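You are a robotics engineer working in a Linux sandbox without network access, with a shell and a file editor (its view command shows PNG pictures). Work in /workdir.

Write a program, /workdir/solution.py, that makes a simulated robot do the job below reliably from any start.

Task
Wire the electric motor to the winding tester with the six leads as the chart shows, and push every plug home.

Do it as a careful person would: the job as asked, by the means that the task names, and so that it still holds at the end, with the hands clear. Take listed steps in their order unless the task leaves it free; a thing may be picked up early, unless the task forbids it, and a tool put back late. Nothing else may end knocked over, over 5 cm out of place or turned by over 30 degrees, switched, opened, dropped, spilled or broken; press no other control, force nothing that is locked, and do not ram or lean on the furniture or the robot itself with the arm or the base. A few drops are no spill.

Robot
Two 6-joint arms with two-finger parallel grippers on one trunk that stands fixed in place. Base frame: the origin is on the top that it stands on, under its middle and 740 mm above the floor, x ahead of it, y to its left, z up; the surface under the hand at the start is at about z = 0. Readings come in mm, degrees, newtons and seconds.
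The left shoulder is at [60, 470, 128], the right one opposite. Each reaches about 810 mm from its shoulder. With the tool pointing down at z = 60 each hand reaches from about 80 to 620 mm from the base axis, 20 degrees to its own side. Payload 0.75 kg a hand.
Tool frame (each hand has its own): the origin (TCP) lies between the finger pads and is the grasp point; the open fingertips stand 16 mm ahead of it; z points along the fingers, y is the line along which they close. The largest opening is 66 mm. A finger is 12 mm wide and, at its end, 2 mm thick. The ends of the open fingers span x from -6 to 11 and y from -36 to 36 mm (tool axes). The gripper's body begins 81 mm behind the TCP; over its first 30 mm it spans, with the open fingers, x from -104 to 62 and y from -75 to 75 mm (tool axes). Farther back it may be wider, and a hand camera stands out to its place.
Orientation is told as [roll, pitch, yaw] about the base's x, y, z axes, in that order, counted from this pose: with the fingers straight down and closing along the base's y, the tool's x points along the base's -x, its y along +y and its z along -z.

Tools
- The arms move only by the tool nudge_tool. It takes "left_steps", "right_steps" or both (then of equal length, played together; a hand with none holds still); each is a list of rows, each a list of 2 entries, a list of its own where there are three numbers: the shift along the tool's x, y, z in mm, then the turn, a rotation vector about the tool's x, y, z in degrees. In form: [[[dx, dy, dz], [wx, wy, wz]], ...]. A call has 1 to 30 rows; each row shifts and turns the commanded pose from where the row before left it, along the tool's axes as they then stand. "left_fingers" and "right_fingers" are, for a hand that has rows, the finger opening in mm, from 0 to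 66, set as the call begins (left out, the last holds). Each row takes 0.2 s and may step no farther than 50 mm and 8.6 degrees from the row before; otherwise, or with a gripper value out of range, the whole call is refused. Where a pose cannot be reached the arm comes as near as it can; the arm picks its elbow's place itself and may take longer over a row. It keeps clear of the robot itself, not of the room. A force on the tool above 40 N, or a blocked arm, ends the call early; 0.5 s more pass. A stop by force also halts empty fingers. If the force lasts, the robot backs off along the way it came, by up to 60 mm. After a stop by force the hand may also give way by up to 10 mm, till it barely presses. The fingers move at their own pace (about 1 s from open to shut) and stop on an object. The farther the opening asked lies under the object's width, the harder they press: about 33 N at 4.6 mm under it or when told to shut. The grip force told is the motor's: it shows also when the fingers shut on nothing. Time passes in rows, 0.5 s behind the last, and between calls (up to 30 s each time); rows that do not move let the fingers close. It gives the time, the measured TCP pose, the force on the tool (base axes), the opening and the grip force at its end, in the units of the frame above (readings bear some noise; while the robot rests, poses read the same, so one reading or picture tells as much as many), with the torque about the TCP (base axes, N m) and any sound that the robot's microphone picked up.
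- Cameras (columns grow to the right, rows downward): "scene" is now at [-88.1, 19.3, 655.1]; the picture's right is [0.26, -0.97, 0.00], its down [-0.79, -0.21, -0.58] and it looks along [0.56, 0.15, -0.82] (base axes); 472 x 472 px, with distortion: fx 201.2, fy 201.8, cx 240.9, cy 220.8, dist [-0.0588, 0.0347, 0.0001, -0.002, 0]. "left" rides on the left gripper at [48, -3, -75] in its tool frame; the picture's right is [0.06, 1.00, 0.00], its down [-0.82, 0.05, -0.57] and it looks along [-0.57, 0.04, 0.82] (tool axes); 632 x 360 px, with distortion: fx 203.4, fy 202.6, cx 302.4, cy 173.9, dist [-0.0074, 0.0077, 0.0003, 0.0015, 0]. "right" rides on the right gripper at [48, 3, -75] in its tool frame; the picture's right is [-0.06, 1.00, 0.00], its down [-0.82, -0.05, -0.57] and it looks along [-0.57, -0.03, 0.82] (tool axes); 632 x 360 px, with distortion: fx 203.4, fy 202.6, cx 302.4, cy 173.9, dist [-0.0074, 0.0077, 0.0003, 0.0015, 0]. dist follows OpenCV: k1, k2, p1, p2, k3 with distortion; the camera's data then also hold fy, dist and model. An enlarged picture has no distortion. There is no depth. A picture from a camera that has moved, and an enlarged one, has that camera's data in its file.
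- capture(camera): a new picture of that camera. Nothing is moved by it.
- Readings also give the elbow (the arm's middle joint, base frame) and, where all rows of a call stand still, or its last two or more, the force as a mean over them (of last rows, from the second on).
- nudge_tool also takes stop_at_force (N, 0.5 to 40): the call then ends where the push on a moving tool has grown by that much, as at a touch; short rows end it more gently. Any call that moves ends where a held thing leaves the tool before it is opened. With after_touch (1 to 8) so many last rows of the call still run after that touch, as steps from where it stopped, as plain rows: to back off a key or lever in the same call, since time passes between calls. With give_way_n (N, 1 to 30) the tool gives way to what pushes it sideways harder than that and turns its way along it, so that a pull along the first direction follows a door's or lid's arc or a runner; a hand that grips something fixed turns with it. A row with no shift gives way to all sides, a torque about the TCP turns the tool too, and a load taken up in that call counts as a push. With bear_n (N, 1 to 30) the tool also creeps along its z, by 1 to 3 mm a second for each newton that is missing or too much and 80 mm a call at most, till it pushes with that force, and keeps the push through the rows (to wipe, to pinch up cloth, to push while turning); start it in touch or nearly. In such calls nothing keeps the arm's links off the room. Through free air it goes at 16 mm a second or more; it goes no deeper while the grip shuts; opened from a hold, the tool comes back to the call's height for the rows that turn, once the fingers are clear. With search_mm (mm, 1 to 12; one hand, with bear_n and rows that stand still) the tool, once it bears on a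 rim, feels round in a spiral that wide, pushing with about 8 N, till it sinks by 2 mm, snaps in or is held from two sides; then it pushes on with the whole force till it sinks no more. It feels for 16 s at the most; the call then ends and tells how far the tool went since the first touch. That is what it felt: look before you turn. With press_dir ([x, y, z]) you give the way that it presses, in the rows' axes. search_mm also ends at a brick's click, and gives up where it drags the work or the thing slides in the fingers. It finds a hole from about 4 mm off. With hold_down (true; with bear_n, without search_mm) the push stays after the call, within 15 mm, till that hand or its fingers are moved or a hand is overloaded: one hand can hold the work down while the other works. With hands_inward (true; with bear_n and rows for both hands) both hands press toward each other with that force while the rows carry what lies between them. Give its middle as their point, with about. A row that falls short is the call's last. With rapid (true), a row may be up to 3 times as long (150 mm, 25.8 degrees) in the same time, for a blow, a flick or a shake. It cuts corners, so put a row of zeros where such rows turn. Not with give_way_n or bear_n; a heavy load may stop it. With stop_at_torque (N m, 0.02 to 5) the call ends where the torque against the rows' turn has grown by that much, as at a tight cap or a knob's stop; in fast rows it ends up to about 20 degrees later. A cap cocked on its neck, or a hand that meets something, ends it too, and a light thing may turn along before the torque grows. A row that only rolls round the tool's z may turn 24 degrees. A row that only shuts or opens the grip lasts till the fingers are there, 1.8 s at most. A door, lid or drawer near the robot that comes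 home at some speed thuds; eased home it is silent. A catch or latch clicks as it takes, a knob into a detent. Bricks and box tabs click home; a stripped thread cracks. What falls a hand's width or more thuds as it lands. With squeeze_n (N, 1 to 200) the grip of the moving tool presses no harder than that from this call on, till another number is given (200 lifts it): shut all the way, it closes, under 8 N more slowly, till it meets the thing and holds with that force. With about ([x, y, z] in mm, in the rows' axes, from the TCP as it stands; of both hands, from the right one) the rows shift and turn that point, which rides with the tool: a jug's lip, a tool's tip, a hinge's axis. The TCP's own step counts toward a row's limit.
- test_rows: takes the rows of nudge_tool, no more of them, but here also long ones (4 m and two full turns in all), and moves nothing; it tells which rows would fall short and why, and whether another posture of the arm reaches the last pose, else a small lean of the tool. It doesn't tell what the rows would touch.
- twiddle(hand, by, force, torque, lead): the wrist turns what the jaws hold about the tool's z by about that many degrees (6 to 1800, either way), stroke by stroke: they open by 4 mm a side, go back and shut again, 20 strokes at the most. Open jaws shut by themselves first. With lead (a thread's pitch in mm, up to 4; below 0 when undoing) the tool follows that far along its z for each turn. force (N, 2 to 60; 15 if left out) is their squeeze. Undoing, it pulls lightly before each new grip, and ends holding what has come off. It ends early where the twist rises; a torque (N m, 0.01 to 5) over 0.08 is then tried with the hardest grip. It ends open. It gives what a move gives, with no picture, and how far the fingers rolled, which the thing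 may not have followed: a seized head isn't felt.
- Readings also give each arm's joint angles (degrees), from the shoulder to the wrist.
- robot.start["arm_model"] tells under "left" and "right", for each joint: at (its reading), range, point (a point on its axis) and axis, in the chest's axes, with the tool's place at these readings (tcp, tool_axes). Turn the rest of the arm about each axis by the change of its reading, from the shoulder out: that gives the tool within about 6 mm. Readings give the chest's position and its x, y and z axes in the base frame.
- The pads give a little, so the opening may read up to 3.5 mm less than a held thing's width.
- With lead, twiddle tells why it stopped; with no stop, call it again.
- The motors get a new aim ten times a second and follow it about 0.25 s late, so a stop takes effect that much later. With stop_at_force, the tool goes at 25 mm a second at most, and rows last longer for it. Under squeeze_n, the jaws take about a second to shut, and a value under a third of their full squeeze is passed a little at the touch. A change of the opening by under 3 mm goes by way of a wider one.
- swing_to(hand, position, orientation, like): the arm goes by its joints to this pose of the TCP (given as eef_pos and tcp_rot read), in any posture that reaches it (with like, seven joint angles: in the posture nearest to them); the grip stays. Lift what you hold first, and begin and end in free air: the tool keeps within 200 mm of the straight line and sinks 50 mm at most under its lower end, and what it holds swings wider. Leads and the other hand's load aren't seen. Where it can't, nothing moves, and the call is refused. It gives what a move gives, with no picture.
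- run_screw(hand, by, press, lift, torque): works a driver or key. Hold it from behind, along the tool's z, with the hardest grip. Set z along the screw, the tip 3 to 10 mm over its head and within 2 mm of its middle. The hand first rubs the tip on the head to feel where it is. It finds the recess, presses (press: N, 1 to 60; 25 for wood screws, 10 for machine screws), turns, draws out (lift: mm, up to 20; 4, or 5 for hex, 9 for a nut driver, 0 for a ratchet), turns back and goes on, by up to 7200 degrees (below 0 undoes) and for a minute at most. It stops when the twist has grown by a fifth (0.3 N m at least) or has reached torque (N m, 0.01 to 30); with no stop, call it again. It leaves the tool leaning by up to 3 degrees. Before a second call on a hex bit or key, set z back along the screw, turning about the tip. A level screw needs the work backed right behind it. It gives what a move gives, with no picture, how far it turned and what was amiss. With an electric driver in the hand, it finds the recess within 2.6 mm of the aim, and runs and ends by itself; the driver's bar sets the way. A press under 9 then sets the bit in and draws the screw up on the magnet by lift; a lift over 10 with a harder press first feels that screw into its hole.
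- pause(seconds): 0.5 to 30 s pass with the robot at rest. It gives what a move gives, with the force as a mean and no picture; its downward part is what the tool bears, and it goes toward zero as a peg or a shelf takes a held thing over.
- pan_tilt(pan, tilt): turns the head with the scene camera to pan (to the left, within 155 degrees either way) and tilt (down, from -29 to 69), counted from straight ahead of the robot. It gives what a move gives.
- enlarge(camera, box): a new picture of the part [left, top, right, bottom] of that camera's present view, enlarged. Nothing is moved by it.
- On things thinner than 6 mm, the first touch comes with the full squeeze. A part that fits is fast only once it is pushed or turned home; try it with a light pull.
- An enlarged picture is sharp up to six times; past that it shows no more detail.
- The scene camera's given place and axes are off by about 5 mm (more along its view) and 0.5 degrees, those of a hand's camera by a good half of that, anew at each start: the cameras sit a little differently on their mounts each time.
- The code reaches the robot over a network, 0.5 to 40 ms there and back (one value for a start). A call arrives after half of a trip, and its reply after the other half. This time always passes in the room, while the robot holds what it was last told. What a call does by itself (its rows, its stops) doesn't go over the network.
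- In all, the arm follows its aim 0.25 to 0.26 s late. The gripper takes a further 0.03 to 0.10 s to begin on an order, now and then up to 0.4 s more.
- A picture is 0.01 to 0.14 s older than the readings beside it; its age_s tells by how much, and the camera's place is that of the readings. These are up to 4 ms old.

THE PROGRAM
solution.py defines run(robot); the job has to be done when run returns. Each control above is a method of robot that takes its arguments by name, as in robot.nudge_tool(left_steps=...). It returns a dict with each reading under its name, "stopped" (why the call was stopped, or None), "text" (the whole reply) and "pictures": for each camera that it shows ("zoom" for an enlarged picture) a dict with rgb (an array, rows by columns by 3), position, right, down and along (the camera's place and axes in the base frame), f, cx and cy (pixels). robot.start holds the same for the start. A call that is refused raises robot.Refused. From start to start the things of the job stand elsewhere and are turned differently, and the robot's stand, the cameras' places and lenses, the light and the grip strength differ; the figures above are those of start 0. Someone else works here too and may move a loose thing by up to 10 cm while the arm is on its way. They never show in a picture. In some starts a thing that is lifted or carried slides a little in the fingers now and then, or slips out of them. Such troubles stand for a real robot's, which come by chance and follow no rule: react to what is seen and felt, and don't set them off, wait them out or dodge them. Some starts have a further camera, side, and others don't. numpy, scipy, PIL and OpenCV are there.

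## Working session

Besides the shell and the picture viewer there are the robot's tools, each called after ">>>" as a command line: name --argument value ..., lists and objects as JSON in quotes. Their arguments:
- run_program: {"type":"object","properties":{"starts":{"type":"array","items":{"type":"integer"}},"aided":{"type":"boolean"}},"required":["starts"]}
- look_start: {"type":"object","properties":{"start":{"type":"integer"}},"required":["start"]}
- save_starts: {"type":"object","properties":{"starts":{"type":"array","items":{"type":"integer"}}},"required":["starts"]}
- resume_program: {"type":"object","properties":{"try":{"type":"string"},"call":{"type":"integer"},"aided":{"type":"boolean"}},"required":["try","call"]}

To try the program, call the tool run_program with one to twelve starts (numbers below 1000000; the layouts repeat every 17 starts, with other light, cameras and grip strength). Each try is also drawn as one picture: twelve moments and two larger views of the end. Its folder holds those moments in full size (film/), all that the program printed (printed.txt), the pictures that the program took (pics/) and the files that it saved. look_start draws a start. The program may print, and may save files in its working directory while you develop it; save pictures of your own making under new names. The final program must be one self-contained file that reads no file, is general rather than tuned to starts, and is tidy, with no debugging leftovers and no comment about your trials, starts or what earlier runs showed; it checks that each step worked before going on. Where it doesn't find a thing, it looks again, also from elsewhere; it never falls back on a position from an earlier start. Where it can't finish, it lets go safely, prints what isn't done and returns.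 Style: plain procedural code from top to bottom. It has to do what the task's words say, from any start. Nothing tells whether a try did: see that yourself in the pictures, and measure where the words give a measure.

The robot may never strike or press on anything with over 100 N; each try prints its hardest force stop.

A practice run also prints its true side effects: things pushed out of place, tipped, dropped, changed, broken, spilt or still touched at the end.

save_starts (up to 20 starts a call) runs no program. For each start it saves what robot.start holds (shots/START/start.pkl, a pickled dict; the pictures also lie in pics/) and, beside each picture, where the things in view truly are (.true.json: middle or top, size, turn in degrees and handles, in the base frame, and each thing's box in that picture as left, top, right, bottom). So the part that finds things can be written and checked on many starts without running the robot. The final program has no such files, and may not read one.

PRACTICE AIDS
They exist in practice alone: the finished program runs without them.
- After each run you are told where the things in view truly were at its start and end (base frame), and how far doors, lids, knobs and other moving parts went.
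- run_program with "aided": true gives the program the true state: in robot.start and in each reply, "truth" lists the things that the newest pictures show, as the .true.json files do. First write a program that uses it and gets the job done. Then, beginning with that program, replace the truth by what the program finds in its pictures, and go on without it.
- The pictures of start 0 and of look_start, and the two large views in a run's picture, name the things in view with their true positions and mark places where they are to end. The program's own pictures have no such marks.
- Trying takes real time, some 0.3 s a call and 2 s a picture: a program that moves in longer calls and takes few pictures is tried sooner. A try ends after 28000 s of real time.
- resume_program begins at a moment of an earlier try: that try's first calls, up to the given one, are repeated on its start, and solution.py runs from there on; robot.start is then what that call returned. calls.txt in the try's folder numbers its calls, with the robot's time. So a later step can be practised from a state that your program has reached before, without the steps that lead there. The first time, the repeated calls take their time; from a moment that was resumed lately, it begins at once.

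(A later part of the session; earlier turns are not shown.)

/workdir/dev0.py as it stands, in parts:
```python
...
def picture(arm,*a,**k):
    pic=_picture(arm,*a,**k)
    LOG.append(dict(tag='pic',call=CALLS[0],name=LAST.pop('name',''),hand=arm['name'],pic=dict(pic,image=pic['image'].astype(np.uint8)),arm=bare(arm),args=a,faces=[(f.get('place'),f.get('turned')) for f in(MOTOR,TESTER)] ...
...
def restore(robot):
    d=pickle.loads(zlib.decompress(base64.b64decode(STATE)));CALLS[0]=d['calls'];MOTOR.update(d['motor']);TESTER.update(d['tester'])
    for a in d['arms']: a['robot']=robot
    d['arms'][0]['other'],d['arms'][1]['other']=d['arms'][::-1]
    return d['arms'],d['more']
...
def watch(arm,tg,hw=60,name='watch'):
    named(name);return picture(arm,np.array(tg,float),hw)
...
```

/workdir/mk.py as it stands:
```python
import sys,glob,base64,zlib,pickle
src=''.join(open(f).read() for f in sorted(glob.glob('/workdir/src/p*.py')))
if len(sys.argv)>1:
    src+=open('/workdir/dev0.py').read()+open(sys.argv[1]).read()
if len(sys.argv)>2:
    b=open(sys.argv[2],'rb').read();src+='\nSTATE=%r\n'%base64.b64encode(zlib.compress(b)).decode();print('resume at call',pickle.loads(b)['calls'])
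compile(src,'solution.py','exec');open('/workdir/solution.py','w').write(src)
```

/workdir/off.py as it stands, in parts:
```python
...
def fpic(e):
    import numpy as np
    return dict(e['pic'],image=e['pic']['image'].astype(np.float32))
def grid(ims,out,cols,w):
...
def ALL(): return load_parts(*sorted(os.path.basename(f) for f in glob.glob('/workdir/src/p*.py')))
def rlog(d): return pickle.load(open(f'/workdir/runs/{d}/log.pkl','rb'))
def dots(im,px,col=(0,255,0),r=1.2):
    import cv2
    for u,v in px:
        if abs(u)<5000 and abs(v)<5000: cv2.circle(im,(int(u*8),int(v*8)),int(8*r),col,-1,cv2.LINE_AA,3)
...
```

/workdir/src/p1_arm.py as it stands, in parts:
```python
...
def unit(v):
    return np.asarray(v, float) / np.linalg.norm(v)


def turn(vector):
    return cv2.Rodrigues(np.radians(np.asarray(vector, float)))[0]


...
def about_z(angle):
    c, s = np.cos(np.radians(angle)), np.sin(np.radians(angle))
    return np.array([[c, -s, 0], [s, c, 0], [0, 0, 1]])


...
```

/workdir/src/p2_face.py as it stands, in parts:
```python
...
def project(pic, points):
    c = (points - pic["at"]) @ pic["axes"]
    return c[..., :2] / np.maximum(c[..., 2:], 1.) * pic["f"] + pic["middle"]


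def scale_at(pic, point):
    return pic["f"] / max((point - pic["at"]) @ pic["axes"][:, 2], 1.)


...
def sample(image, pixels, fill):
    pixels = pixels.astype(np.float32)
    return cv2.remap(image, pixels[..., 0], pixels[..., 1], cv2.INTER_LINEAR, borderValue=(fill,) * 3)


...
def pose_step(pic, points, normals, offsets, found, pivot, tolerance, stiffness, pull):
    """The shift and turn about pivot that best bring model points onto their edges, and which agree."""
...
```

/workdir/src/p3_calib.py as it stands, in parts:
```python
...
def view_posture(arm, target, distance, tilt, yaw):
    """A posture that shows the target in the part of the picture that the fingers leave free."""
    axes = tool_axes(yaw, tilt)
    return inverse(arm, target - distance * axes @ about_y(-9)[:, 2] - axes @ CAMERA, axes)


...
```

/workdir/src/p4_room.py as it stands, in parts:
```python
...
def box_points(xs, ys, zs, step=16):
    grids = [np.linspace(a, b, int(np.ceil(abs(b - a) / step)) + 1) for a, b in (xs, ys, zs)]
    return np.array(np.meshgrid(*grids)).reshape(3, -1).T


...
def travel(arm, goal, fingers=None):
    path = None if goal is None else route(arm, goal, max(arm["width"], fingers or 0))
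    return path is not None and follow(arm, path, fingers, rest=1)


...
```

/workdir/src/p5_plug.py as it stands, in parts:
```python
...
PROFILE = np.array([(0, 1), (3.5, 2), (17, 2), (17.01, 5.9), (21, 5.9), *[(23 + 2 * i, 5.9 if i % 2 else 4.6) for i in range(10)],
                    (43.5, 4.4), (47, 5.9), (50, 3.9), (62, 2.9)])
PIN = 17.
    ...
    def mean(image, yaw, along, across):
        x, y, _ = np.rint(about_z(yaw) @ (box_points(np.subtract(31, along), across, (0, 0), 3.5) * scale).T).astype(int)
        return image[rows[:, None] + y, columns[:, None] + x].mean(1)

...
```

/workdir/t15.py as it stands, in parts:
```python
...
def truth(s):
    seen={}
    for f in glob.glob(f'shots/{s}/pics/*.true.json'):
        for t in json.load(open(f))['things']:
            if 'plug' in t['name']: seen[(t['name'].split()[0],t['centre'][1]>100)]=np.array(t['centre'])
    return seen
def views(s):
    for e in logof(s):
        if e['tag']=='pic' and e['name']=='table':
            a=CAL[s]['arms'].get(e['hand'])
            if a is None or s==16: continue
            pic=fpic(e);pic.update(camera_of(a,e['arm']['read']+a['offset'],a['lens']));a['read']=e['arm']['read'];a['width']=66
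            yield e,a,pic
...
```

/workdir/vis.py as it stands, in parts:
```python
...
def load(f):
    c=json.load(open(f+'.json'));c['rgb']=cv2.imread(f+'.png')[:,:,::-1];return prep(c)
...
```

View /workdir/start0/pics/000_scene.png

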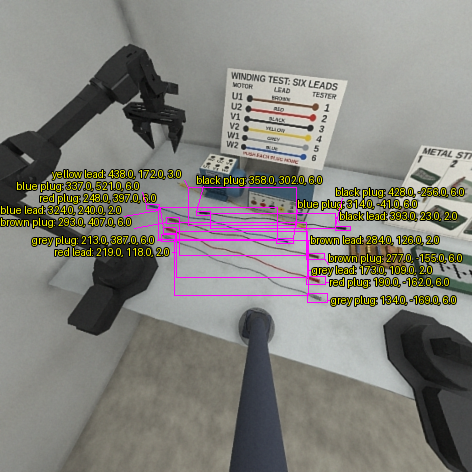

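```bash
cd /workdir && cat off.py t15.py t16.py sv.py; cat e9.py e10.py e11.py; ls runs; ls runs/012_start1 runs/012_start1/film
```

```text
# offline helpers
import pickle, glob, json, sys, time, os
def load_parts(*names):
    g={}
    exec(compile(''.join(open('/workdir/src/'+n).read() for n in names),'parts','exec'),g); return g
def logof(s,pat=('009','010')):
    for p in pat:
        f=f'/workdir/runs/{p}_start{s}/log.pkl'
        if os.path.exists(f): return pickle.load(open(f,'rb'))
def fpic(e):
    import numpy as np
    return dict(e['pic'],image=e['pic']['image'].astype(np.float32))
def grid(ims,out,cols,w):
    import cv2, numpy as np
    ims=[cv2.resize(np.clip(i,0,255).astype(np.uint8),(w,int(round(i.shape[0]*w/i.shape[1]))),interpolation=cv2.INTER_AREA if i.shape[1]>w else cv2.INTER_CUBIC) for i in ims]
    h=max(i.shape[0] for i in ims);rows=(len(ims)+cols-1)//cols
    o=np.zeros((rows*(h+3),cols*(w+3),3),np.uint8)
    for k,i in enumerate(ims):
        if i.ndim==2:i=np.dstack([i]*3)
        o[k//cols*(h+3):k//cols*(h+3)+i.shape[0],k%cols*(w+3):k%cols*(w+3)+w]=i
    cv2.imwrite('/workdir/v/'+out+'.png',o[...,::-1])
def ALL(): return load_parts(*sorted(os.path.basename(f) for f in glob.glob('/workdir/src/p*.py')))
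def rlog(d): return pickle.load(open(f'/workdir/runs/{d}/log.pkl','rb'))
def dots(im,px,col=(0,255,0),r=1.2):
    import cv2
    for u,v in px:
        if abs(u)<5000 and abs(v)<5000: cv2.circle(im,(int(u*8),int(v*8)),int(8*r),col,-1,cv2.LINE_AA,3)
def plot(series,w,h,title=''):
    """series: list of (x,y,colour,line)"""
    import cv2, numpy as np
    im=np.full((h,w,3),255,np.uint8)
    X=np.concatenate([np.asarray(s[0],float) for s in series]);Y=np.concatenate([np.asarray(s[1],float) for s in series])
    x0,x1,y0,y1=X.min(),X.max()+1e-9,Y.min(),Y.max()+1e-9
    f=lambda x,y:np.c_[40+(np.asarray(x,float)-x0)/(x1-x0)*(w-50),h-18-(np.asarray(y,float)-y0)/(y1-y0)*(h-28)].astype(int)
    for k,(a,b) in enumerate(((x0,x1),(y0,y1))):
        st=10**np.floor(np.log10((b-a)/2));st*=(1 if (b-a)/st<8 else 2 if (b-a)/st<14 else 5)
        for v in np.arange(np.ceil(a/st),b/st)*st:
            p=f([v,v],[y0,y1]) if k==0 else f([x0,x1],[v,v])
            cv2.line(im,tuple(map(int,p[0])),tuple(map(int,p[1])),(215,)*3 if abs(v)>1e-9 else (120,)*3)
            cv2.putText(im,'%g'%round(v,4),(int(p[0,0])-8,h-4) if k==0 else (1,int(p[0,1])+4),0,.38,(0,0,0),1)
    for x,y,c,line in series:
        p=f(x,y)
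        if line: cv2.polylines(im,[p.astype(np.int32)],False,c,1,cv2.LINE_AA)
        for q in p: cv2.circle(im,(int(q[0]),int(q[1])),2,c,-1)
    cv2.putText(im,title,(50,14),0,.5,(0,0,0),1)
    return im
from off import *
globals().update(ALL())
np.set_printoptions(precision=2,suppress=True,linewidth=220)
CAL=pickle.load(open('cal.pkl','rb'))
def truth(s):
    seen={}
    for f in glob.glob(f'shots/{s}/pics/*.true.json'):
        for t in json.load(open(f))['things']:
            if 'plug' in t['name']: seen[(t['name'].split()[0],t['centre'][1]>100)]=np.array(t['centre'])
    return seen
def views(s):
    for e in logof(s):
        if e['tag']=='pic' and e['name']=='table':
            a=CAL[s]['arms'].get(e['hand'])
            if a is None or s==16: continue
            pic=fpic(e);pic.update(camera_of(a,e['arm']['read']+a['offset'],a['lens']));a['read']=e['arm']['read'];a['width']=66
            yield e,a,pic
if __name__=='__main__':
  st={};tiles=[]
  for s in range(16):
    T=truth(s)
    for e,a,pic in views(s):
        for (c,left),P in T.items():
            u=project(pic,P)
            if left!=(e['hand']=='left') or not(25<u[0]<607 and 25<u[1]<250): continue
            v,_=plane_view(pic,P,np.array([0,-1.,0]),np.array([-1.,0,0]),(90,60),1.5)
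            bg=np.percentile(v.reshape(-1,3),70,axis=0)
            w,_=plane_view(pic,P,np.array([0,-1.,0]),np.array([-1.,0,0]),(16,5),1.5)
            l=np.log((np.median(w.reshape(-1,3),0)+4)/(bg+4));st.setdefault(c,[]).append(np.r_[l.mean(),l-l.mean(),bg.mean()])
            v=v.copy();v[45,:8]=v[45,-8:]=v[:6,67]=v[-6:,67]=(255,0,255)
            if c=='grey' or s%4==0: tiles.append(v)
  for c,x in st.items(): print(c,len(x),np.percentile(x,[5,50,95],axis=0).T.tolist().__class__ and np.percentile(x,[5,50,95],axis=0).T.ravel())
  grid(tiles,'a',10,190)
from t15 import *
ALLP={};tiles=[]
for s in range(16):
    T=truth(s);(MOTOR['place'],MOTOR['turned']),(TESTER['place'],TESTER['turned'])=CAL[s]['motor'],CAL[s]['tester']
    out=[]
    for e,a,pic in views(s):
        t=time.time();ch=table_map(a,pic,e['args'][0],(600,380),1.)
        for c in COLOURS:
            for sc,P,yaw in plugs_on_table(ch,c,1.):
                d=min([np.linalg.norm(P-v) for (cc,_),v in T.items() if cc==c],default=999)
                ok=d<(16 if s else 25) or (c=='yellow' and sc>.45)
                good=abs((yaw-(90 if P[1]>100 else 270)+180)%360-180)<40
                ALLP.setdefault(c,[]).append((ok,sc,good))
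                if not ok or not good or sc<.4:
                    v,_=plane_view(pic,P,about_z(yaw)[:,0],-about_z(yaw)[:,1],(100,60),1.9);v=v.copy()
                    cv2.putText(v,'%d %s %.2f %d'%(s,c,sc,ok),(2,12),0,.45,(255,0,255));tiles.append((sc,v))
print(time.time()-t)
for c,x in ALLP.items():
    x=np.array(x);print(c,'true',np.percentile(x[x[:,0]==1,1],[0,10,50]),int(x[:,0].sum()),'flipped',((x[:,0]==1)&(x[:,2]==0)).sum(),'false',np.sort(x[x[:,0]==0,1])[::-1][:6],(x[:,0]==0).sum())
grid([v for _,v in sorted(tiles,key=lambda t:-t[0])[:70]],'a',10,190)
# sv.py RUN [cols w] [names...] : montage of logged pictures with the socket model drawn
from off import *
globals().update(ALL())
run=sys.argv[1];cols=int(sys.argv[2]);w=int(sys.argv[3]);sel=sys.argv[4:]
ims=[]
for k,e in enumerate([e for e in rlog(run) if e['tag']=='pic']):
    if sel and e['name'] not in sel and str(k) not in sel: continue
    im=e['pic']['image'].copy()
    for f,(p,A) in zip((MOTOR,TESTER),e['faces']):
        if p is not None: dots(im,project(e['pic'],p+f['sockets']@A.T),r=1)
    cv2.putText(im,'%d %s c%d'%(k,e['name'],e['call']),(3,14),0,.5,(255,0,255),1);ims.append(im)
grid(ims,'a',cols,w)
def experiment(robot):
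    (L,R),m=restore(robot);tip,B=m['tip'],m['B']
    T=TESTER['turned'];S=TESTER['place']+T@TESTER['sockets'][0];n=-T[:,2]
    at=lambda back,up=0: inverse(R,S-back*n+up*UP-B@tip,B)
    base=None
    for d in (-6,-3,0,3,6,9,12,15,18,21,24,27):
        if d<=-3: ok=follow(R,[at(-d)],rest=2);base=R['aim']-at(-d)
        else: ok=send(R,[at(-d)+base],rest=2)
        p,A=pose(R)
        print(d,'tip',(p+A@tip-S)@T,'F',R['force']@T,R['width'],heard())
        if d in(0,6,15,27): watch(L,S,50);watch(R,S,30)
        if not ok: break
    snap('in',(L,R),tip=tip,B=B)
    for d in (19,15,12,9,6,3,0,-4,-8):
        ok=send(R,[at(-d)+base],rest=2);p,A=pose(R)
        print(d,'tip',(p+A@tip-S)@T,'F',R['force']@T,R['width'],heard())
        if not ok: break
    print(LAST['reply']['text'])
    watch(L,S,50)
from scipy.spatial.transform import Rotation
def sync(a,q):
    p,A=forward(a,q);e=Rotation.from_matrix(A@about_y(180).T).as_euler('xyz',degrees=True)
    r=a['robot'].swing_to(hand=a['name'],position=p.tolist(),orientation=e.tolist());take_readings(a,r);a['aim']=q.copy()
    print('sync',q-a['read'])
def experiment(robot):
    L,R=make_arms(robot);rng=np.random.default_rng(1)
    for a,poses in((R,[((280,-250,80),tool_axes(-90,24)),((270,-60,110),tool_axes(0,24,20)),((180,-80,60),tool_axes(-70,24))]),
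                   (L,[((280,330,80),tool_axes(90,24)),((430,230,250),tool_axes(110,-66))])):
        sync(a,inverse(a,np.array([250.,440*a['side'],320]),tool_axes(-20*a['side'],0)))
        for p,A in poses:
            p=np.array(p,float);send(a,[inverse(a,p+[0,0,60],A)],rest=2);x=np.zeros(3)
            for k in range(7):
                d=unit(rng.normal(size=3)-x/15);st=rng.choice([1,2,4])
                for j in range(5):
                    x=x+d*st;send(a,[inverse(a,p+x,A)],rest=2)
            send(a,[],rest=5);send(a,[inverse(a,p+[0,0,60],A)],rest=2)
        send(a,[inverse(a,np.array([250.,440*a['side'],320]),tool_axes(-20*a['side'],0))],rest=2)
    pickle.dump([bare(L),bare(R)],open('arms.pkl','wb'))
def experiment(robot):
    (L,R),m=restore(robot);tip,B=m['tip'],m['B']
    T=TESTER['turned'];S=TESTER['place']+T@TESTER['sockets'][0];n=-T[:,2]
    at=lambda back,up=0: inverse(R,S-back*n+up*UP-B@tip,B)
    for d in (20,16,12,9,6,4):
        follow(R,[at(d)]);p,A=pose(R);print(d,(p+A@tip-S)@T)
    print(stroke(R,tip,S,n,B,22,25))
    watch(L,S,50);watch(R,S,30)
    snap('in',(L,R),tip=tip,B=B)
    print(stroke(R,tip,S,-n,B,3,25))
    watch(L,S,50);watch(R,S,30)
002_start1
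003_start1
004_start1
005_start1
006_start1
007_start1
008_start1
008_start3
009_start0
009_start1
009_start10
009_start11
009_start2
009_start3
009_start4
009_start5
009_start6
009_start7
009_start8
009_start9
010_start12
010_start13
010_start14
010_start15
010_start16
011_start1
012_start1
013_start1
014_start1
015_start1
015_start3
015_start7
016_start1
runs/012_start1:
calls.txt
film
film.png
log.pkl
pics
printed.txt
snap_hover.pkl
solution.py

runs/012_start1/film:
00_0s.png
01_5s.png
02_14s.png
03_20s.png
04_26s.png
05_32s.png
06_37s.png
07_44s.png
08_49s.png
09_55s.png
10_63s.png
11_65s.png
```

```bash
cd /workdir && cat e7.py e8.py; cat > t17.py <<'E'
from t15 import *
ims=[]
for s in (1,2,3,5,8,9):
    for e,a,pic in views(s):
        ims.append(pic['image'])
grid(ims,'a',3,632)
print(len(ims))
E
python t17.py; python sv.py 012_start1 3 632 5 6 7 8 9 10 11 12 13 14 15 16 17 18 >/dev/null; cp v/a.png v/b.png; python t17.py; cat runs/016_start1/printed.txt | head -60
```

```text
def experiment(robot):
    L,R=make_arms(robot)
    print(survey(L,R));snap('survey',(L,R))
    for a in(L,R): print(a['offset'],a['mount'])
    for f in(MOTOR,TESTER): print(f['place'],turn_of(f['turned']@f['axes'].T))
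    tg=np.array([300,170,250.])
    follow(R,[view_posture(R,tg,380,80,90)],fingers=66)
    for yaw,tilt,w in((0,0,66),(-90,0,12),(-45,0,12),(-90,90,12)):
        A=tool_axes(yaw,tilt);follow(L,[inverse(L,tg+100*A[:,2],A)],fingers=w,rest=4)
        named('gripper');picture(R,tg,260);LOG[-1]['pose']=pose(L)
def watch(arm,tg,hw=60,name='watch'):
    named(name);return picture(arm,np.array(tg,float),hw)
def show(a,t=''):
    print(t,'tcp',pose(a)[0],'F',a['force'],'w',a['width'])
def experiment(robot):
    (L,R),_=restore(robot)
    P=np.array([261,-253,6.]);yaw=-92.5;t=24
    A=tool_axes(yaw,t);d=about_z(yaw)[:,0]
    G=np.r_[P[:2]+d[:2]*1,-(A@TIP)[2]]
    travel(L,view_posture(L,np.array([330,-150,10.]),330,35,-70))
    print(travel(R,inverse(R,G+[0,0,60],A),26));show(R)
    watch(R,P,45,'above')
    follow(R,straight(R,posture(R),inverse(R,G+[0,0,14],A)));show(R)
    settle(R,inverse(R,G+[0,0,10],A),TIP);show(R)
    watch(R,P,40,'near')
    for z in(3,1,-1,-2):
        follow(R,[inverse(R,G+[0,0,z],A)],rest=2);show(R,'z %d (G %.1f)'%(z,G[2]))
    send(R,[],0,rest=6);show(R,'closed')
    watch(R,P,30,'closed')
    follow(R,straight(R,posture(R),inverse(R,G+[0,0,60],A)),rest=1);show(R)
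    p,B=pose(R);watch(R,p+B@[-10,0,17],25,'held')
    S=TESTER['place']+TESTER['turned']@TESTER['sockets'][0];n=-TESTER['turned'][:,2]
    tip=A.T@(P+31*d-G);print('tip',tip)
    B=tool_axes(heading(n),t,20)
    at=lambda back,up=0: inverse(R,S-back*n+up*UP-B@tip,B)
    travel(L,view_posture(L,S,300,40,-55))
    print(travel(R,at(25,60)));show(R)
    watch(R,S,170,'face')
    follow(R,straight(R,posture(R),at(20)));settle(R,at(10),tip);show(R);print(pose(R)[0]+pose(R)[1]@tip-S)
    watch(R,S,30,'hover');watch(L,S,50)
    snap('hover',(L,R),tip=tip,B=B)
24
24
20 [-2.11 13.31 17.47]
16 [-0.8   4.42 17.13]
12 [-0.19  0.53 11.79]
9 [ 0.41 -0.58  8.86]
6 [-0.2  -0.92  6.32]
4 [-0.88 -0.23  3.61]
   push 0.0 [ 0.52  0.57 -1.44] [-0.01 -0.15 -0.36] -1.4915289378309051 []
   push 0.0 [ 0.88  0.35 -0.36] [-0.05 -0.5  -0.67] -3.043324914568226 []
   push 1.4 [-0.16 -0.47  2.34] [-0.05 -0.5  -0.43] -4.127220345347161 []
   push 0.3 [-0.24 -0.23  2.97] [-0.04 -0.43 -0.28] -4.092586133341566 []
   push 2.4 [-0.13 -0.4   4.99] [-0.04 -0.44 -0.07] -7.378606288782088 []
   push 2.4 [-0.16 -0.33  5.9 ] [-0.04 -0.42  0.11] -5.440981137905673 []
   push 4.0 [-0.28 -0.21  7.87] [-0.03 -0.33  0.26] -4.568475142604163 []
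   push 4.0 [-0.29 -0.28 10.08] [-0.02 -0.24  0.44] -7.756584368804149 []
   push 3.7 [-0.24 -0.59 11.11] [-0.02 -0.24  0.76] -10.511353581909423 []
   push 5.2 [-0.29 -0.41 11.91] [-0.01 -0.17  0.99] -3.735810251236258 []
   push 7.0 [-0.25 -0.43 12.41] [-0.01 -0.13  1.24] -14.075762141289522 []
   push 9.2 [-0.01 -0.45 13.2 ] [-0.02 -0.21  1.45] -12.471313560906193 []
   push 11.0 [-0.19 -0.44 16.75] [-0.02 -0.2   1.69] -13.396716490397806 ['heard: snap']
   push 8.7 [-0.18 -0.47 16.68] [-0.01 -0.2   1.94] -17.8544650089072 []
   push 11.8 [-0.22 -0.54 16.82] [-0.01 -0.19  2.22] -8.024929378765217 []
   push 14.6 [-0.18 -0.57 16.91] [-0.01 -0.21  2.52] -11.346582483773407 []
   push 17.5 [ 0.35 -0.13 18.33] [-0.03 -0.4   2.52] -11.60742001983098 []
   push 18.3 [ 0.74 -0.17 19.25] [-0.07 -0.78  2.47] -16.178906277956038 []
   push 20.0 [ 1.17 -0.02 20.72] [-0.12 -1.33  2.28] -19.330276855669368 []
   push 20.8 [ 1.33 -0.02 21.14] [-0.18 -1.97  2.06] -21.244844616430075 []
   push 23.1 [ 1.45 -0.07 21.54] [-0.24 -2.66  1.84] -19.73565856795643 []
   push 25.0 [ 1.6  -0.59 21.72] [-0.32 -3.52  1.84] -18.042121240130875 []
   push 25.0 [ 1.64 -0.54 21.85] [-0.4  -4.38  1.81] -21.994143244656563 []
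(np.float64(21.851186502619264), np.float64(25.0))
snap in at call 77
   push 0.0 [  1.     0.03 -21.29] [-0.04 -0.48 -0.16] -8.162115595163609 []
   push 2.2 [  0.87  -0.35 -21.14] [-0.08 -0.83 -0.47] -11.458621776409705 []
   push 4.9 [  0.94  -0.17 -20.29] [-0.11 -1.25 -0.72] -14.264516399744709 []
   push 6.7 [  0.58  -0.44 -19.29] [-0.13 -1.45 -1.03] -11.300886440089819 []
   push 8.2 [  0.69  -0.32 -15.55] [-0.16 -1.72 -1.3 ] -10.295002303644264 []
   push 5.5 [  0.96  -0.44 -10.51] [-0.19 -2.1  -1.67] -6.066602117349271 []
   push 1.0 [ 0.95 -0.24 -7.46] [-0.23 -2.5  -1.95] -4.617406213619142 ['heard: pop']
   push 0.0 [-0.01  0.07 -4.13] [-0.23 -2.51 -1.91] -3.3959577695452197 []
   push 0.0 [-0.08 -0.14 -3.73] [-0.23 -2.45 -1.97] -1.9763145266299118 []
   push 2.4 [1.45 2.18 2.23] [-0.32 -3.5  -1.19] -2.653075819137913 []
   push 0.0 [-4.35  1.45  4.6 ] [-0.16 -1.71  0.24] -3.760394116172059 []
(np.float64(4.600334709592654), np.float64(0.0))
```

View /workdir/v/a.png

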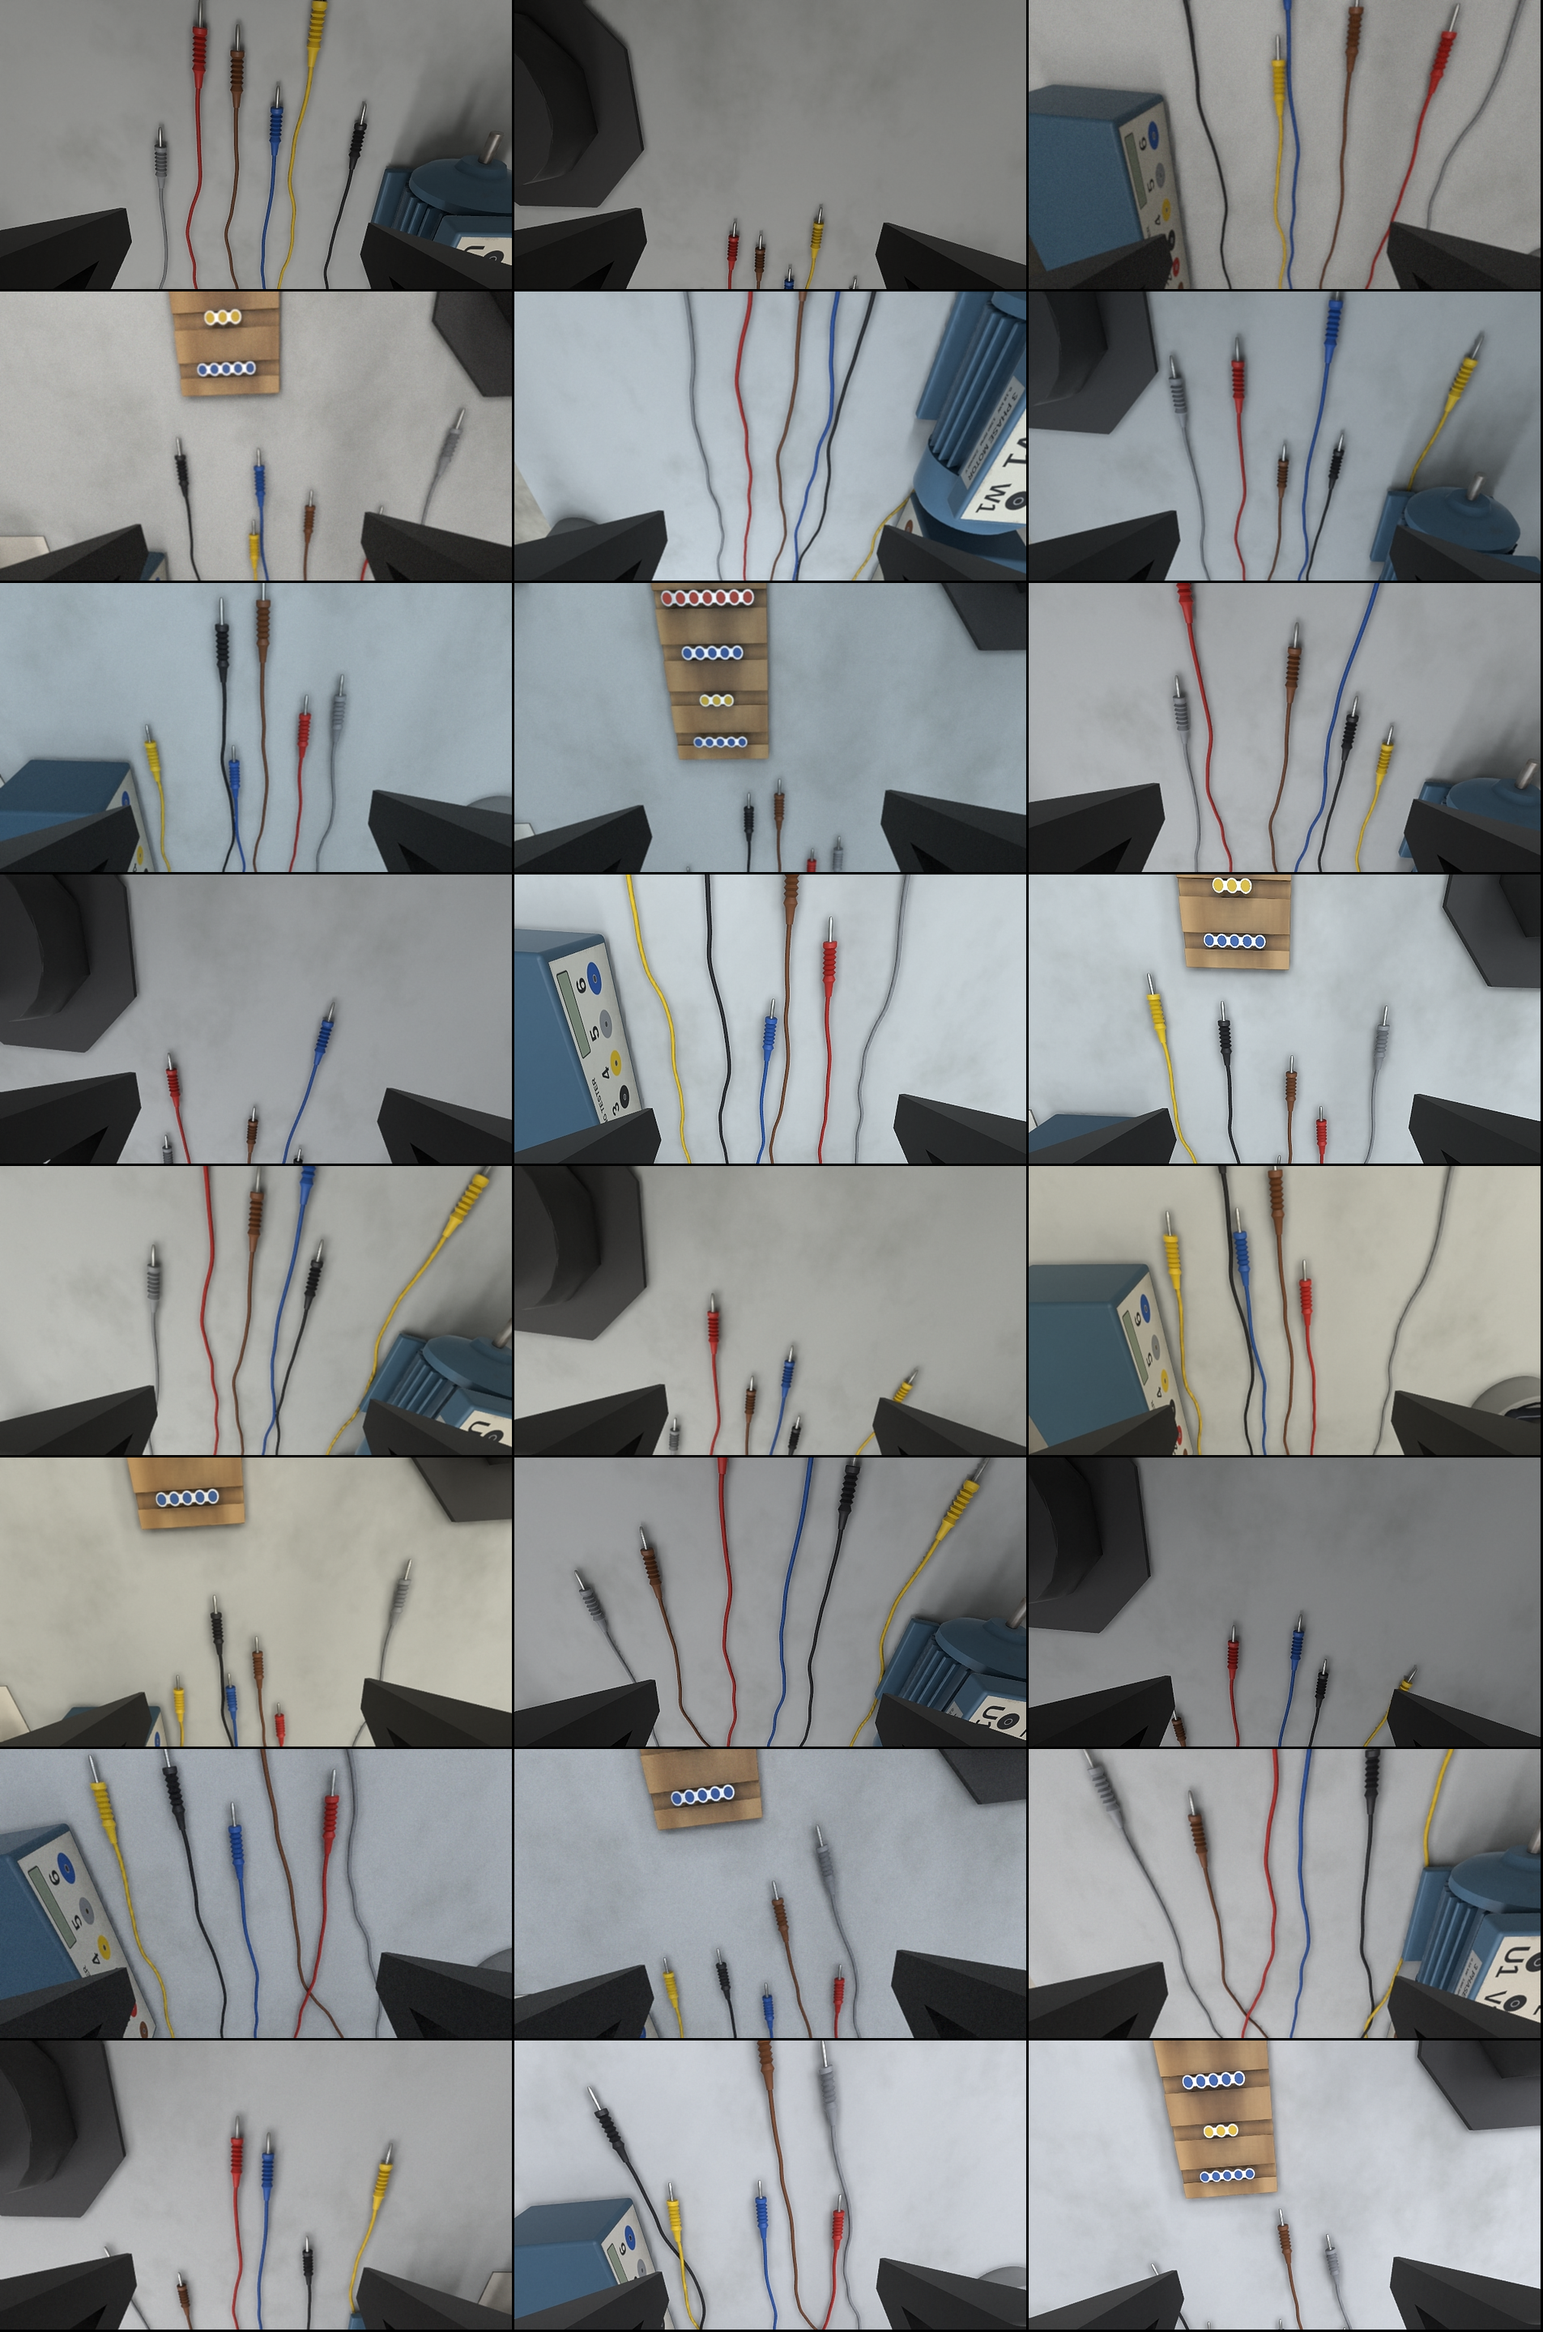

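View /workdir/v/b.png

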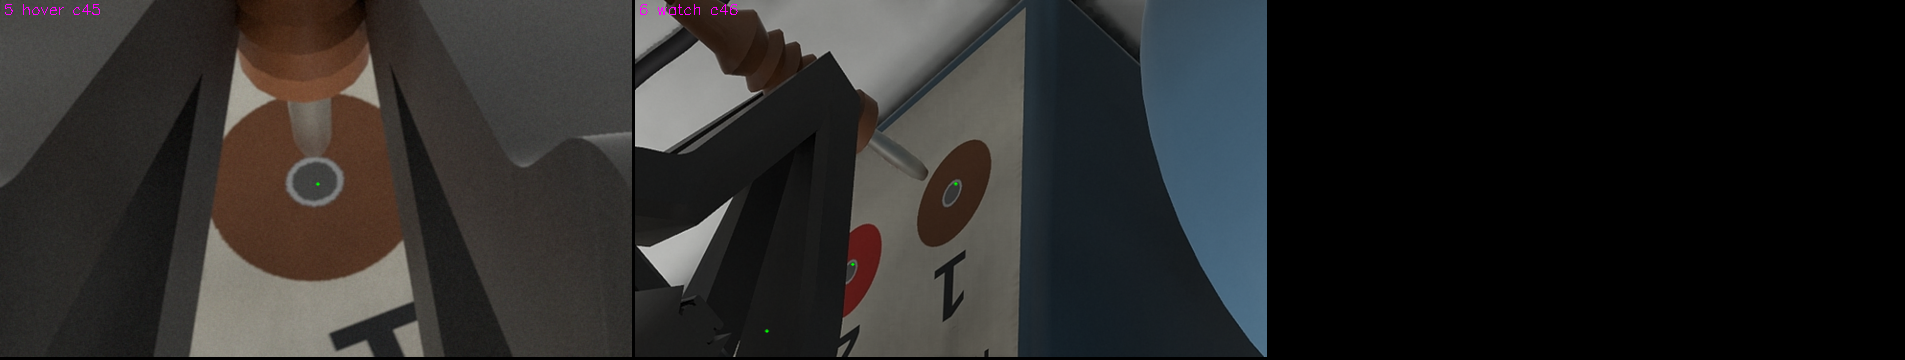

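```bash
cd /workdir && python sv.py 012_start1 3 632 0 1 2 3 4; cat runs/012_start1/printed.txt
```

```text
True
 tcp [ 261.84 -249.78   79.56] F [-0.4 -0.4  2.5] w 26.0
 tcp [ 260.59 -251.34   34.26] F [0.  0.7 1.3] w 26.0
 tcp [ 261.44 -254.22   28.59] F [-0.6 -0.5  0.3] w 26.0
z 3 (G 18.5) tcp [ 260.48 -253.86   21.13] F [0.4 0.3 2. ] w 26.0
z 1 (G 18.5) tcp [ 261.03 -254.23   18.58] F [0.7 0.7 2.3] w 26.0
z -1 (G 18.5) tcp [ 260.82 -254.01   17.66] F [-2.4 -3.5  1.8] w 26.0
z -2 (G 18.5) tcp [ 261.34 -253.19   17.06] F [-0.2  0.   4.6] w 25.9
closed tcp [ 260.44 -253.01   16.93] F [0.2 1.5 7. ] w 10.7
 tcp [ 260.9  -253.16   79.46] F [ 0.1  0.4 -3.4] w 10.7
tip [-22.31  -0.    23.64]
True
 tcp [403.84   2.16 116.6 ] F [-3.6 -4.9  1.4] w 10.7
 tcp [416.97   2.7   55.38] F [-2.3 -3.3  0.9] w 10.7
[-9.51  0.92  0.19]
snap hover at call 46
```

View /workdir/v/a.png

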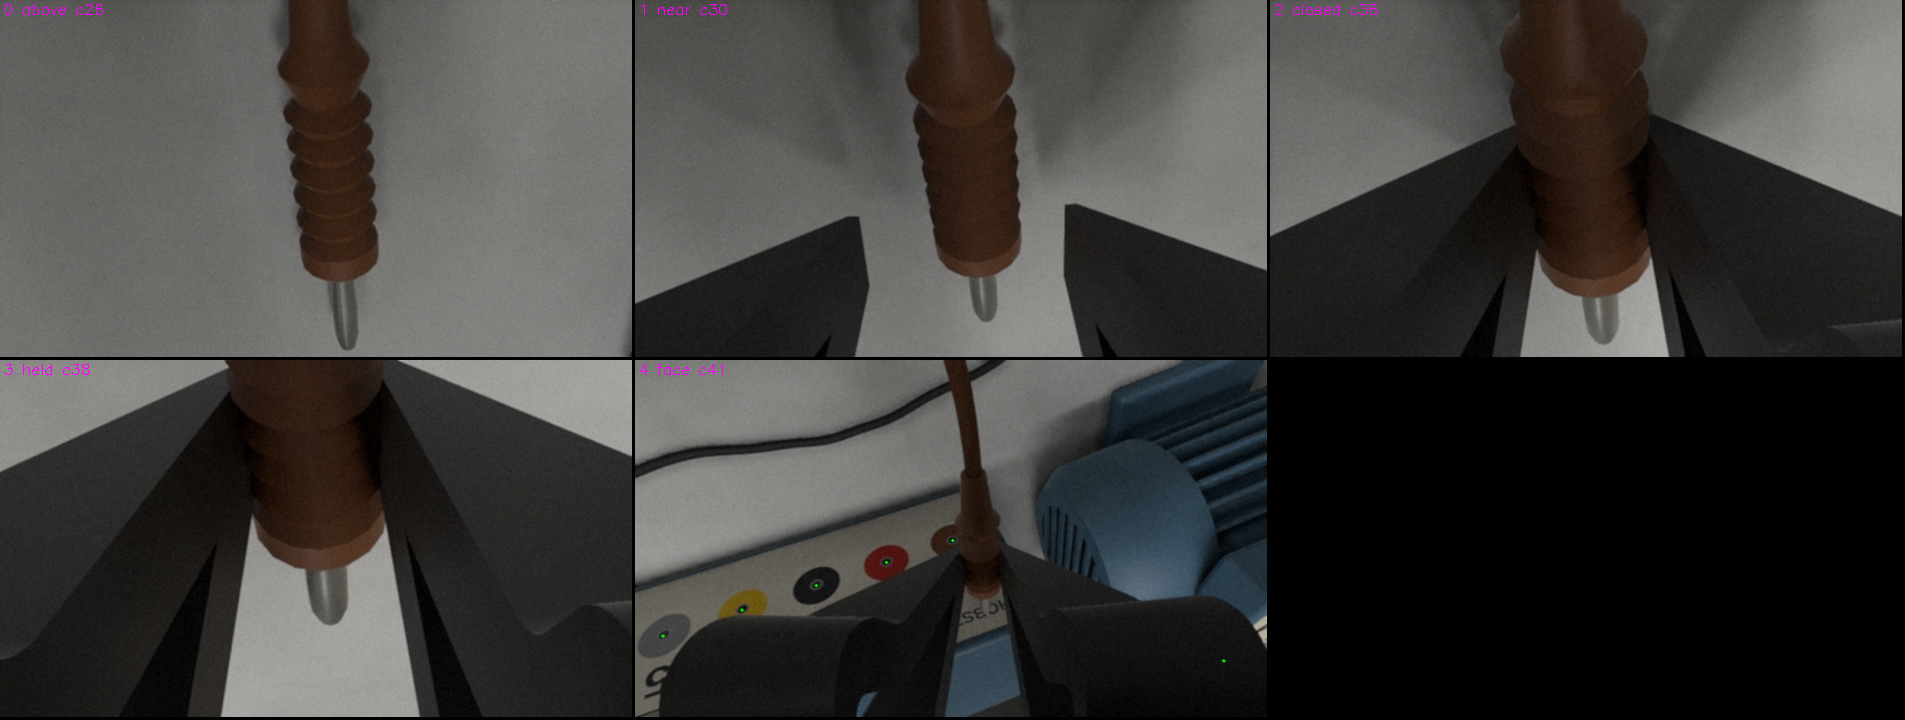

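```bash
cd /workdir && cat >> src/p5_plug.py <<'E'


def plug_outline(pic, tip, way, count=160):
    """Points on the outline of a plug, their distances from its tip and their normals in the picture."""
    side, a = unit(np.cross(way, pic["at"] - tip)), np.radians(np.arange(0, 360, 15))[:, None]
    ring = np.cos(a) * side + np.sin(a) * np.cross(way, side)
    lengths = np.union1d(PROFILE[:, 0], [7, 10, 13, 54, 58])
    rings = tip - lengths[:, None, None] * way + np.interp(lengths, *PROFILE.T)[:, None, None] * ring
    pixels, zoom = project(pic, rings), 10 / scale_at(pic, tip)
    first = pixels.min((0, 1)) - 2 / zoom
    drawn = (pixels - first) * zoom
    mask = np.zeros(np.minimum(drawn.max((0, 1))[::-1] + 3, 2000).astype(int), np.uint8)
    for pair in zip(drawn, drawn[1:]):
        cv2.fillConvexPoly(mask, cv2.convexHull(np.rint(np.vstack(pair) * 8).astype(np.int32)), 1, cv2.LINE_8, 3)
    border = max(cv2.findContours(mask, cv2.RETR_EXTERNAL, cv2.CHAIN_APPROX_NONE)[0], key=len)[:, 0].astype(float)
    picks = np.linspace(0, len(border), count, endpoint=False).astype(int)
    along = (np.roll(border, -4, 0) - np.roll(border, 4, 0))[picks]
    border = sum(np.roll(border, i, 0) for i in range(-2, 3))[picks] / 5
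    nearest = np.linalg.norm(drawn.reshape(-1, 1, 2) - border, axis=2).argmin(0)
    depths = (rings.reshape(-1, 3)[nearest] - pic["at"]) @ pic["axes"][:, 2:]
    points = pic["at"] + depths * np.c_[(border / zoom + first - pic["middle"]) / pic["f"], np.ones(count)] @ pic["axes"].T
    return points, lengths[nearest // len(ring)], np.c_[-along[:, 1], along[:, 0]] / np.linalg.norm(along, axis=1)[:, None]


def edge_field(pic, blur):
    """The edges of a picture, light or dark: their strength along twice their direction."""
    image = cv2.GaussianBlur(np.log(pic["image"] + 12), (0, 0), blur)
    x, y = (cv2.Sobel(image, -1, *order) * blur / 8 for order in ((1, 0), (0, 1)))
    field = np.dstack([(x * x - y * y).mean(2), (2 * x * y).mean(2)])
    return field / (np.linalg.norm(field, axis=2, keepdims=True) + 0.012**2)**0.8


def edge_strength(field, pixels, normals):
    """How strong an edge across each normal is at its pixels (last axis but one)."""
    x, y = normals.T
    seen = sample(field, pixels, 0)
    return seen[..., 0] * (x * x - y * y) + seen[..., 1] * 2 * x * y


def search_plug(pic, guesses, shifts, hidden):
    """The guesses, each under the shift that suits the picture best, and the best of them first."""
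    scale = scale_at(pic, guesses[0][0])
    field, found = edge_field(pic, max(1, 0.45 * scale)), []
    for tip, way in guesses:
        points, lengths, normals = plug_outline(pic, tip, way, 100)
        weights = np.where(lengths <= PIN, 1.5, 1) * (lengths < 62) * ((lengths < hidden[0]) | (lengths > hidden[1]))
        scores = edge_strength(field, project(pic, points + shifts[:, None]), normals) @ weights / weights.sum()
        found.append((scores.max(), tip + shifts[scores.argmax()], way))
    return sorted(found, key=lambda trial: -trial[0])


def fit_plug(pic, tip, way, stiffness, pull, hidden):
    """Fit a plug's outline to a picture. Gives the plug and how much of its pin and of its body agree."""
    scale = scale_at(pic, tip)
    field = edge_field(pic, max(0.8, 0.18 * scale))
    for reach in np.maximum(np.array([2, 1.5, 1, 0.7, 0.7]) * scale, 2):
        points, lengths, normals = plug_outline(pic, tip, way)
        shown = (lengths < 62) & ((lengths < hidden[0]) | (lengths > hidden[1]))
        t = np.linspace(-reach, reach, 33)
        strengths = edge_strength(field, project(pic, points) + t[:, None, None] * normals, normals)
        best = (strengths * np.exp(-0.3 * (t[:, None] / reach)**2)).argmax(0)
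        found = shown & (strengths.max(0) > 0.08) & (best % 32 > 0)
        middle = tip - 31 * way
        step, agree = pose_step(pic, points, normals, t[best], found, middle, max(0.8, reach / 2.5), stiffness, pull)
        way = turn(step[3:]) @ way
        tip, pull = middle + step[:3] + 31 * way, pull - step
    return (tip, way), agree[lengths <= PIN].mean(), agree[shown & (lengths > PIN)].mean()
E
cat > t18.py <<'E'
from off import *
globals().update(ALL())
np.set_printoptions(precision=2,suppress=True,linewidth=220)
P=[e for e in rlog('012_start1') if e['tag']=='pic']
ims=[]
for e in P[:3]:
    pic=fpic(e);d=about_z(-92.5)[:,0];tip=np.array([261,-253,6.])+31*d
    t=time.time()
    G=[(tip-31*d+31*w,w) for w in [about_z(-92.5+y)[:,0] for y in range(-12,13,4)]]
    hid=(17.5,44) if e['name']=='closed' else (0,0)
    r=search_plug(pic,G,box_points((-8,8),(-12,12),(0,0),0.8),hid)
    print(r[0],time.time()-t)
    pl,a,b=fit_plug(pic,*r[0][1:],np.diag([.01,.01,3,.3,.3,.01]),np.zeros(6),hid);print(pl,a,b,time.time()-t)
    im=cv2.resize(np.clip(pic['image']*1.7,0,255).astype(np.uint8),None,fx=2,fy=2);pts,s,n=plug_outline(pic,*pl);dots(im,project(pic,pts)*2+.5,r=1);ims.append(im[:,350:950])
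grid(ims,'a',3,600)
E
python t18.py
```

```text
(np.float64(0.4283795695126663), array([ 262.05, -283.17,    6.  ]), array([-0.04, -1.  ,  0.  ])) 0.1016848087310791
(array([ 262.34, -282.96,    4.4 ]), array([-0.03, -1.  , -0.05])) 0.7083333333333334 0.8571428571428571 0.1530139446258545
(np.float64(0.48026116967814714), array([ 262.05, -283.17,    6.  ]), array([-0.04, -1.  ,  0.  ])) 0.08447837829589844
(array([ 262.43, -282.44,    4.9 ]), array([-0.03, -1.  , -0.05])) 0.7058823529411765 0.8688524590163934 0.14039111137390137
(np.float64(0.2484887328210369), array([ 259.65, -282.37,    6.  ]), array([-0.04, -1.  ,  0.  ])) 0.07607316970825195
(array([ 259.35, -281.92,    4.69]), array([-0.05, -1.  , -0.04])) 0.6666666666666666 0.5492957746478874 0.13309407234191895
```

View /workdir/v/a.png

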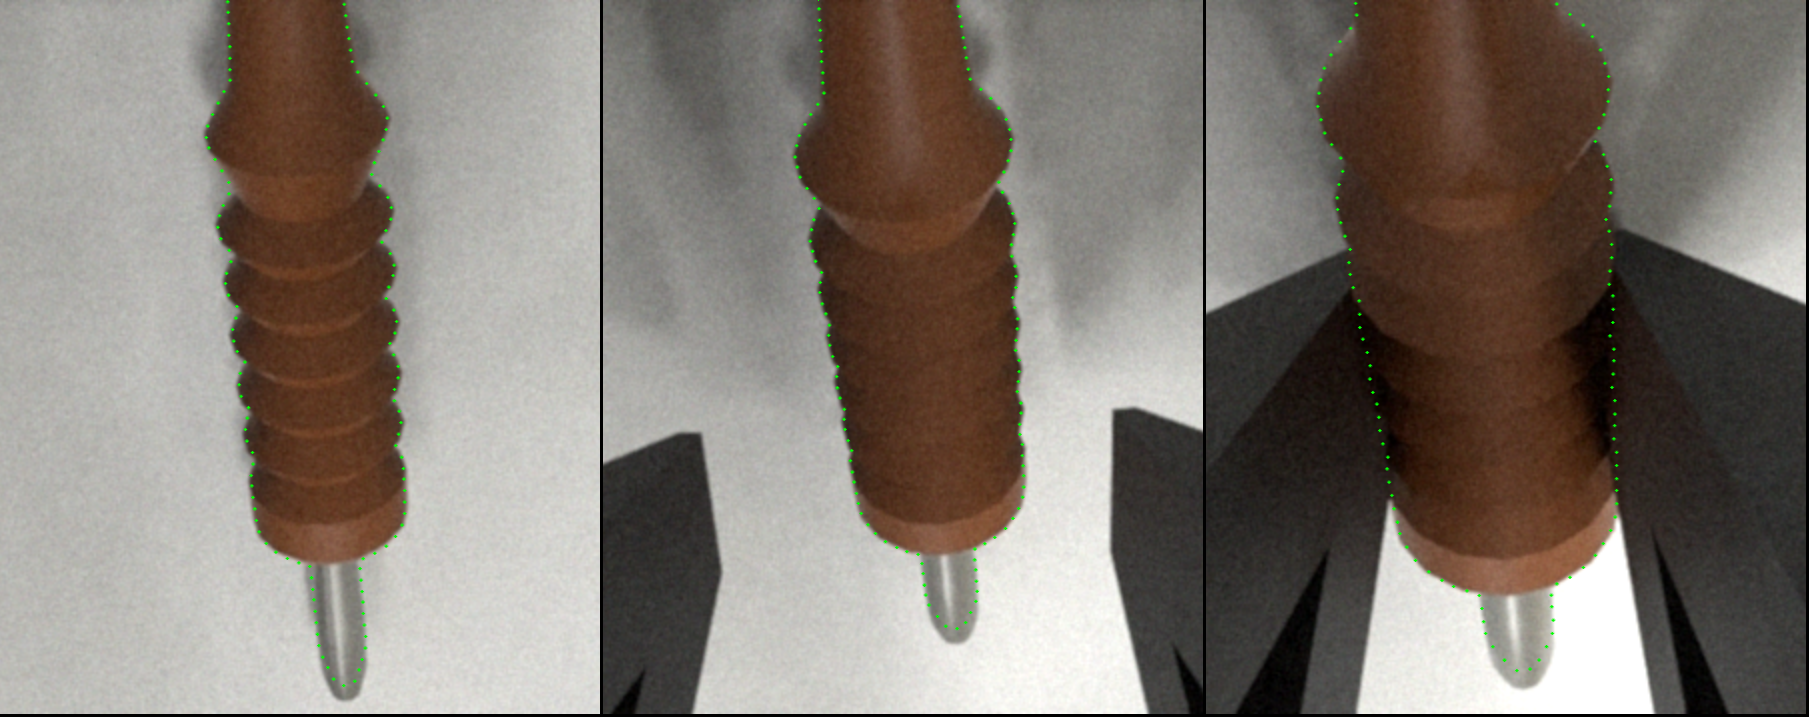

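```bash
cd /workdir && python -c "
from t15 import *
for k,v in truth(1).items(): print(k,v)
print(json.load(open(glob.glob('shots/1/pics/*scene.true.json')[0]))['things'][:3])
" && cat > e12.py <<'E'
def experiment(robot):
    (L,R),_=restore(robot)
    for P in ((261,-253,6.),(197,-219,6.),(129,-311,6.)):
        P=np.array(P,float)
        for dist,tilt,yaw,hw in((130,-9,0,38),(380,-9,0,60)):
            print(travel(R,view_posture(R,P,dist,tilt,yaw),66))
            watch(R,P,hw,'side')
E
python mk.py e12.py runs/011_start1/snap_survey.pkl
```

```text
('grey', True) [202. 228.   6.]
('grey', False) [ 123. -329.    6.]
('red', True) [250. 323.   6.]
('red', False) [ 185. -235.    6.]
('brown', True) [282. 308.   6.]
('brown', False) [ 261. -253.    6.]
('blue', True) [319. 265.   6.]
('blue', False) [ 316. -298.    6.]
('black', True) [402. 252.   6.]
('black', False) [ 400. -310.    6.]
[{'name': 'grey lead', 'centre': [163.0, -51.0, 2.0], 'corners': [[127.0, -300.0, 6.0], [127.0, -300.0, 6.0], [198.0, 199.0, 6.0], [198.0, 199.0, 6.0]], 'top_z': 6.0, 'box': [168, 261, 338, 276]}, {'name': 'grey plug', 'centre': [202.0, 228.0, 6.0], 'size': [12.0, 12.0, 62.0], 'yaw': 171.0, 'tilt': 90, 'foot_top_z': [0.0, 12.0], 'box': [148, 259, 169, 264]}, {'name': 'grey plug', 'centre': [123.0, -329.0, 6.0], 'size': [12.0, 12.0, 62.0], 'yaw': 171.0, 'tilt': 90, 'foot_top_z': [0.0, 12.0], 'box': [338, 273, 359, 278]}]
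resume at call 23
```

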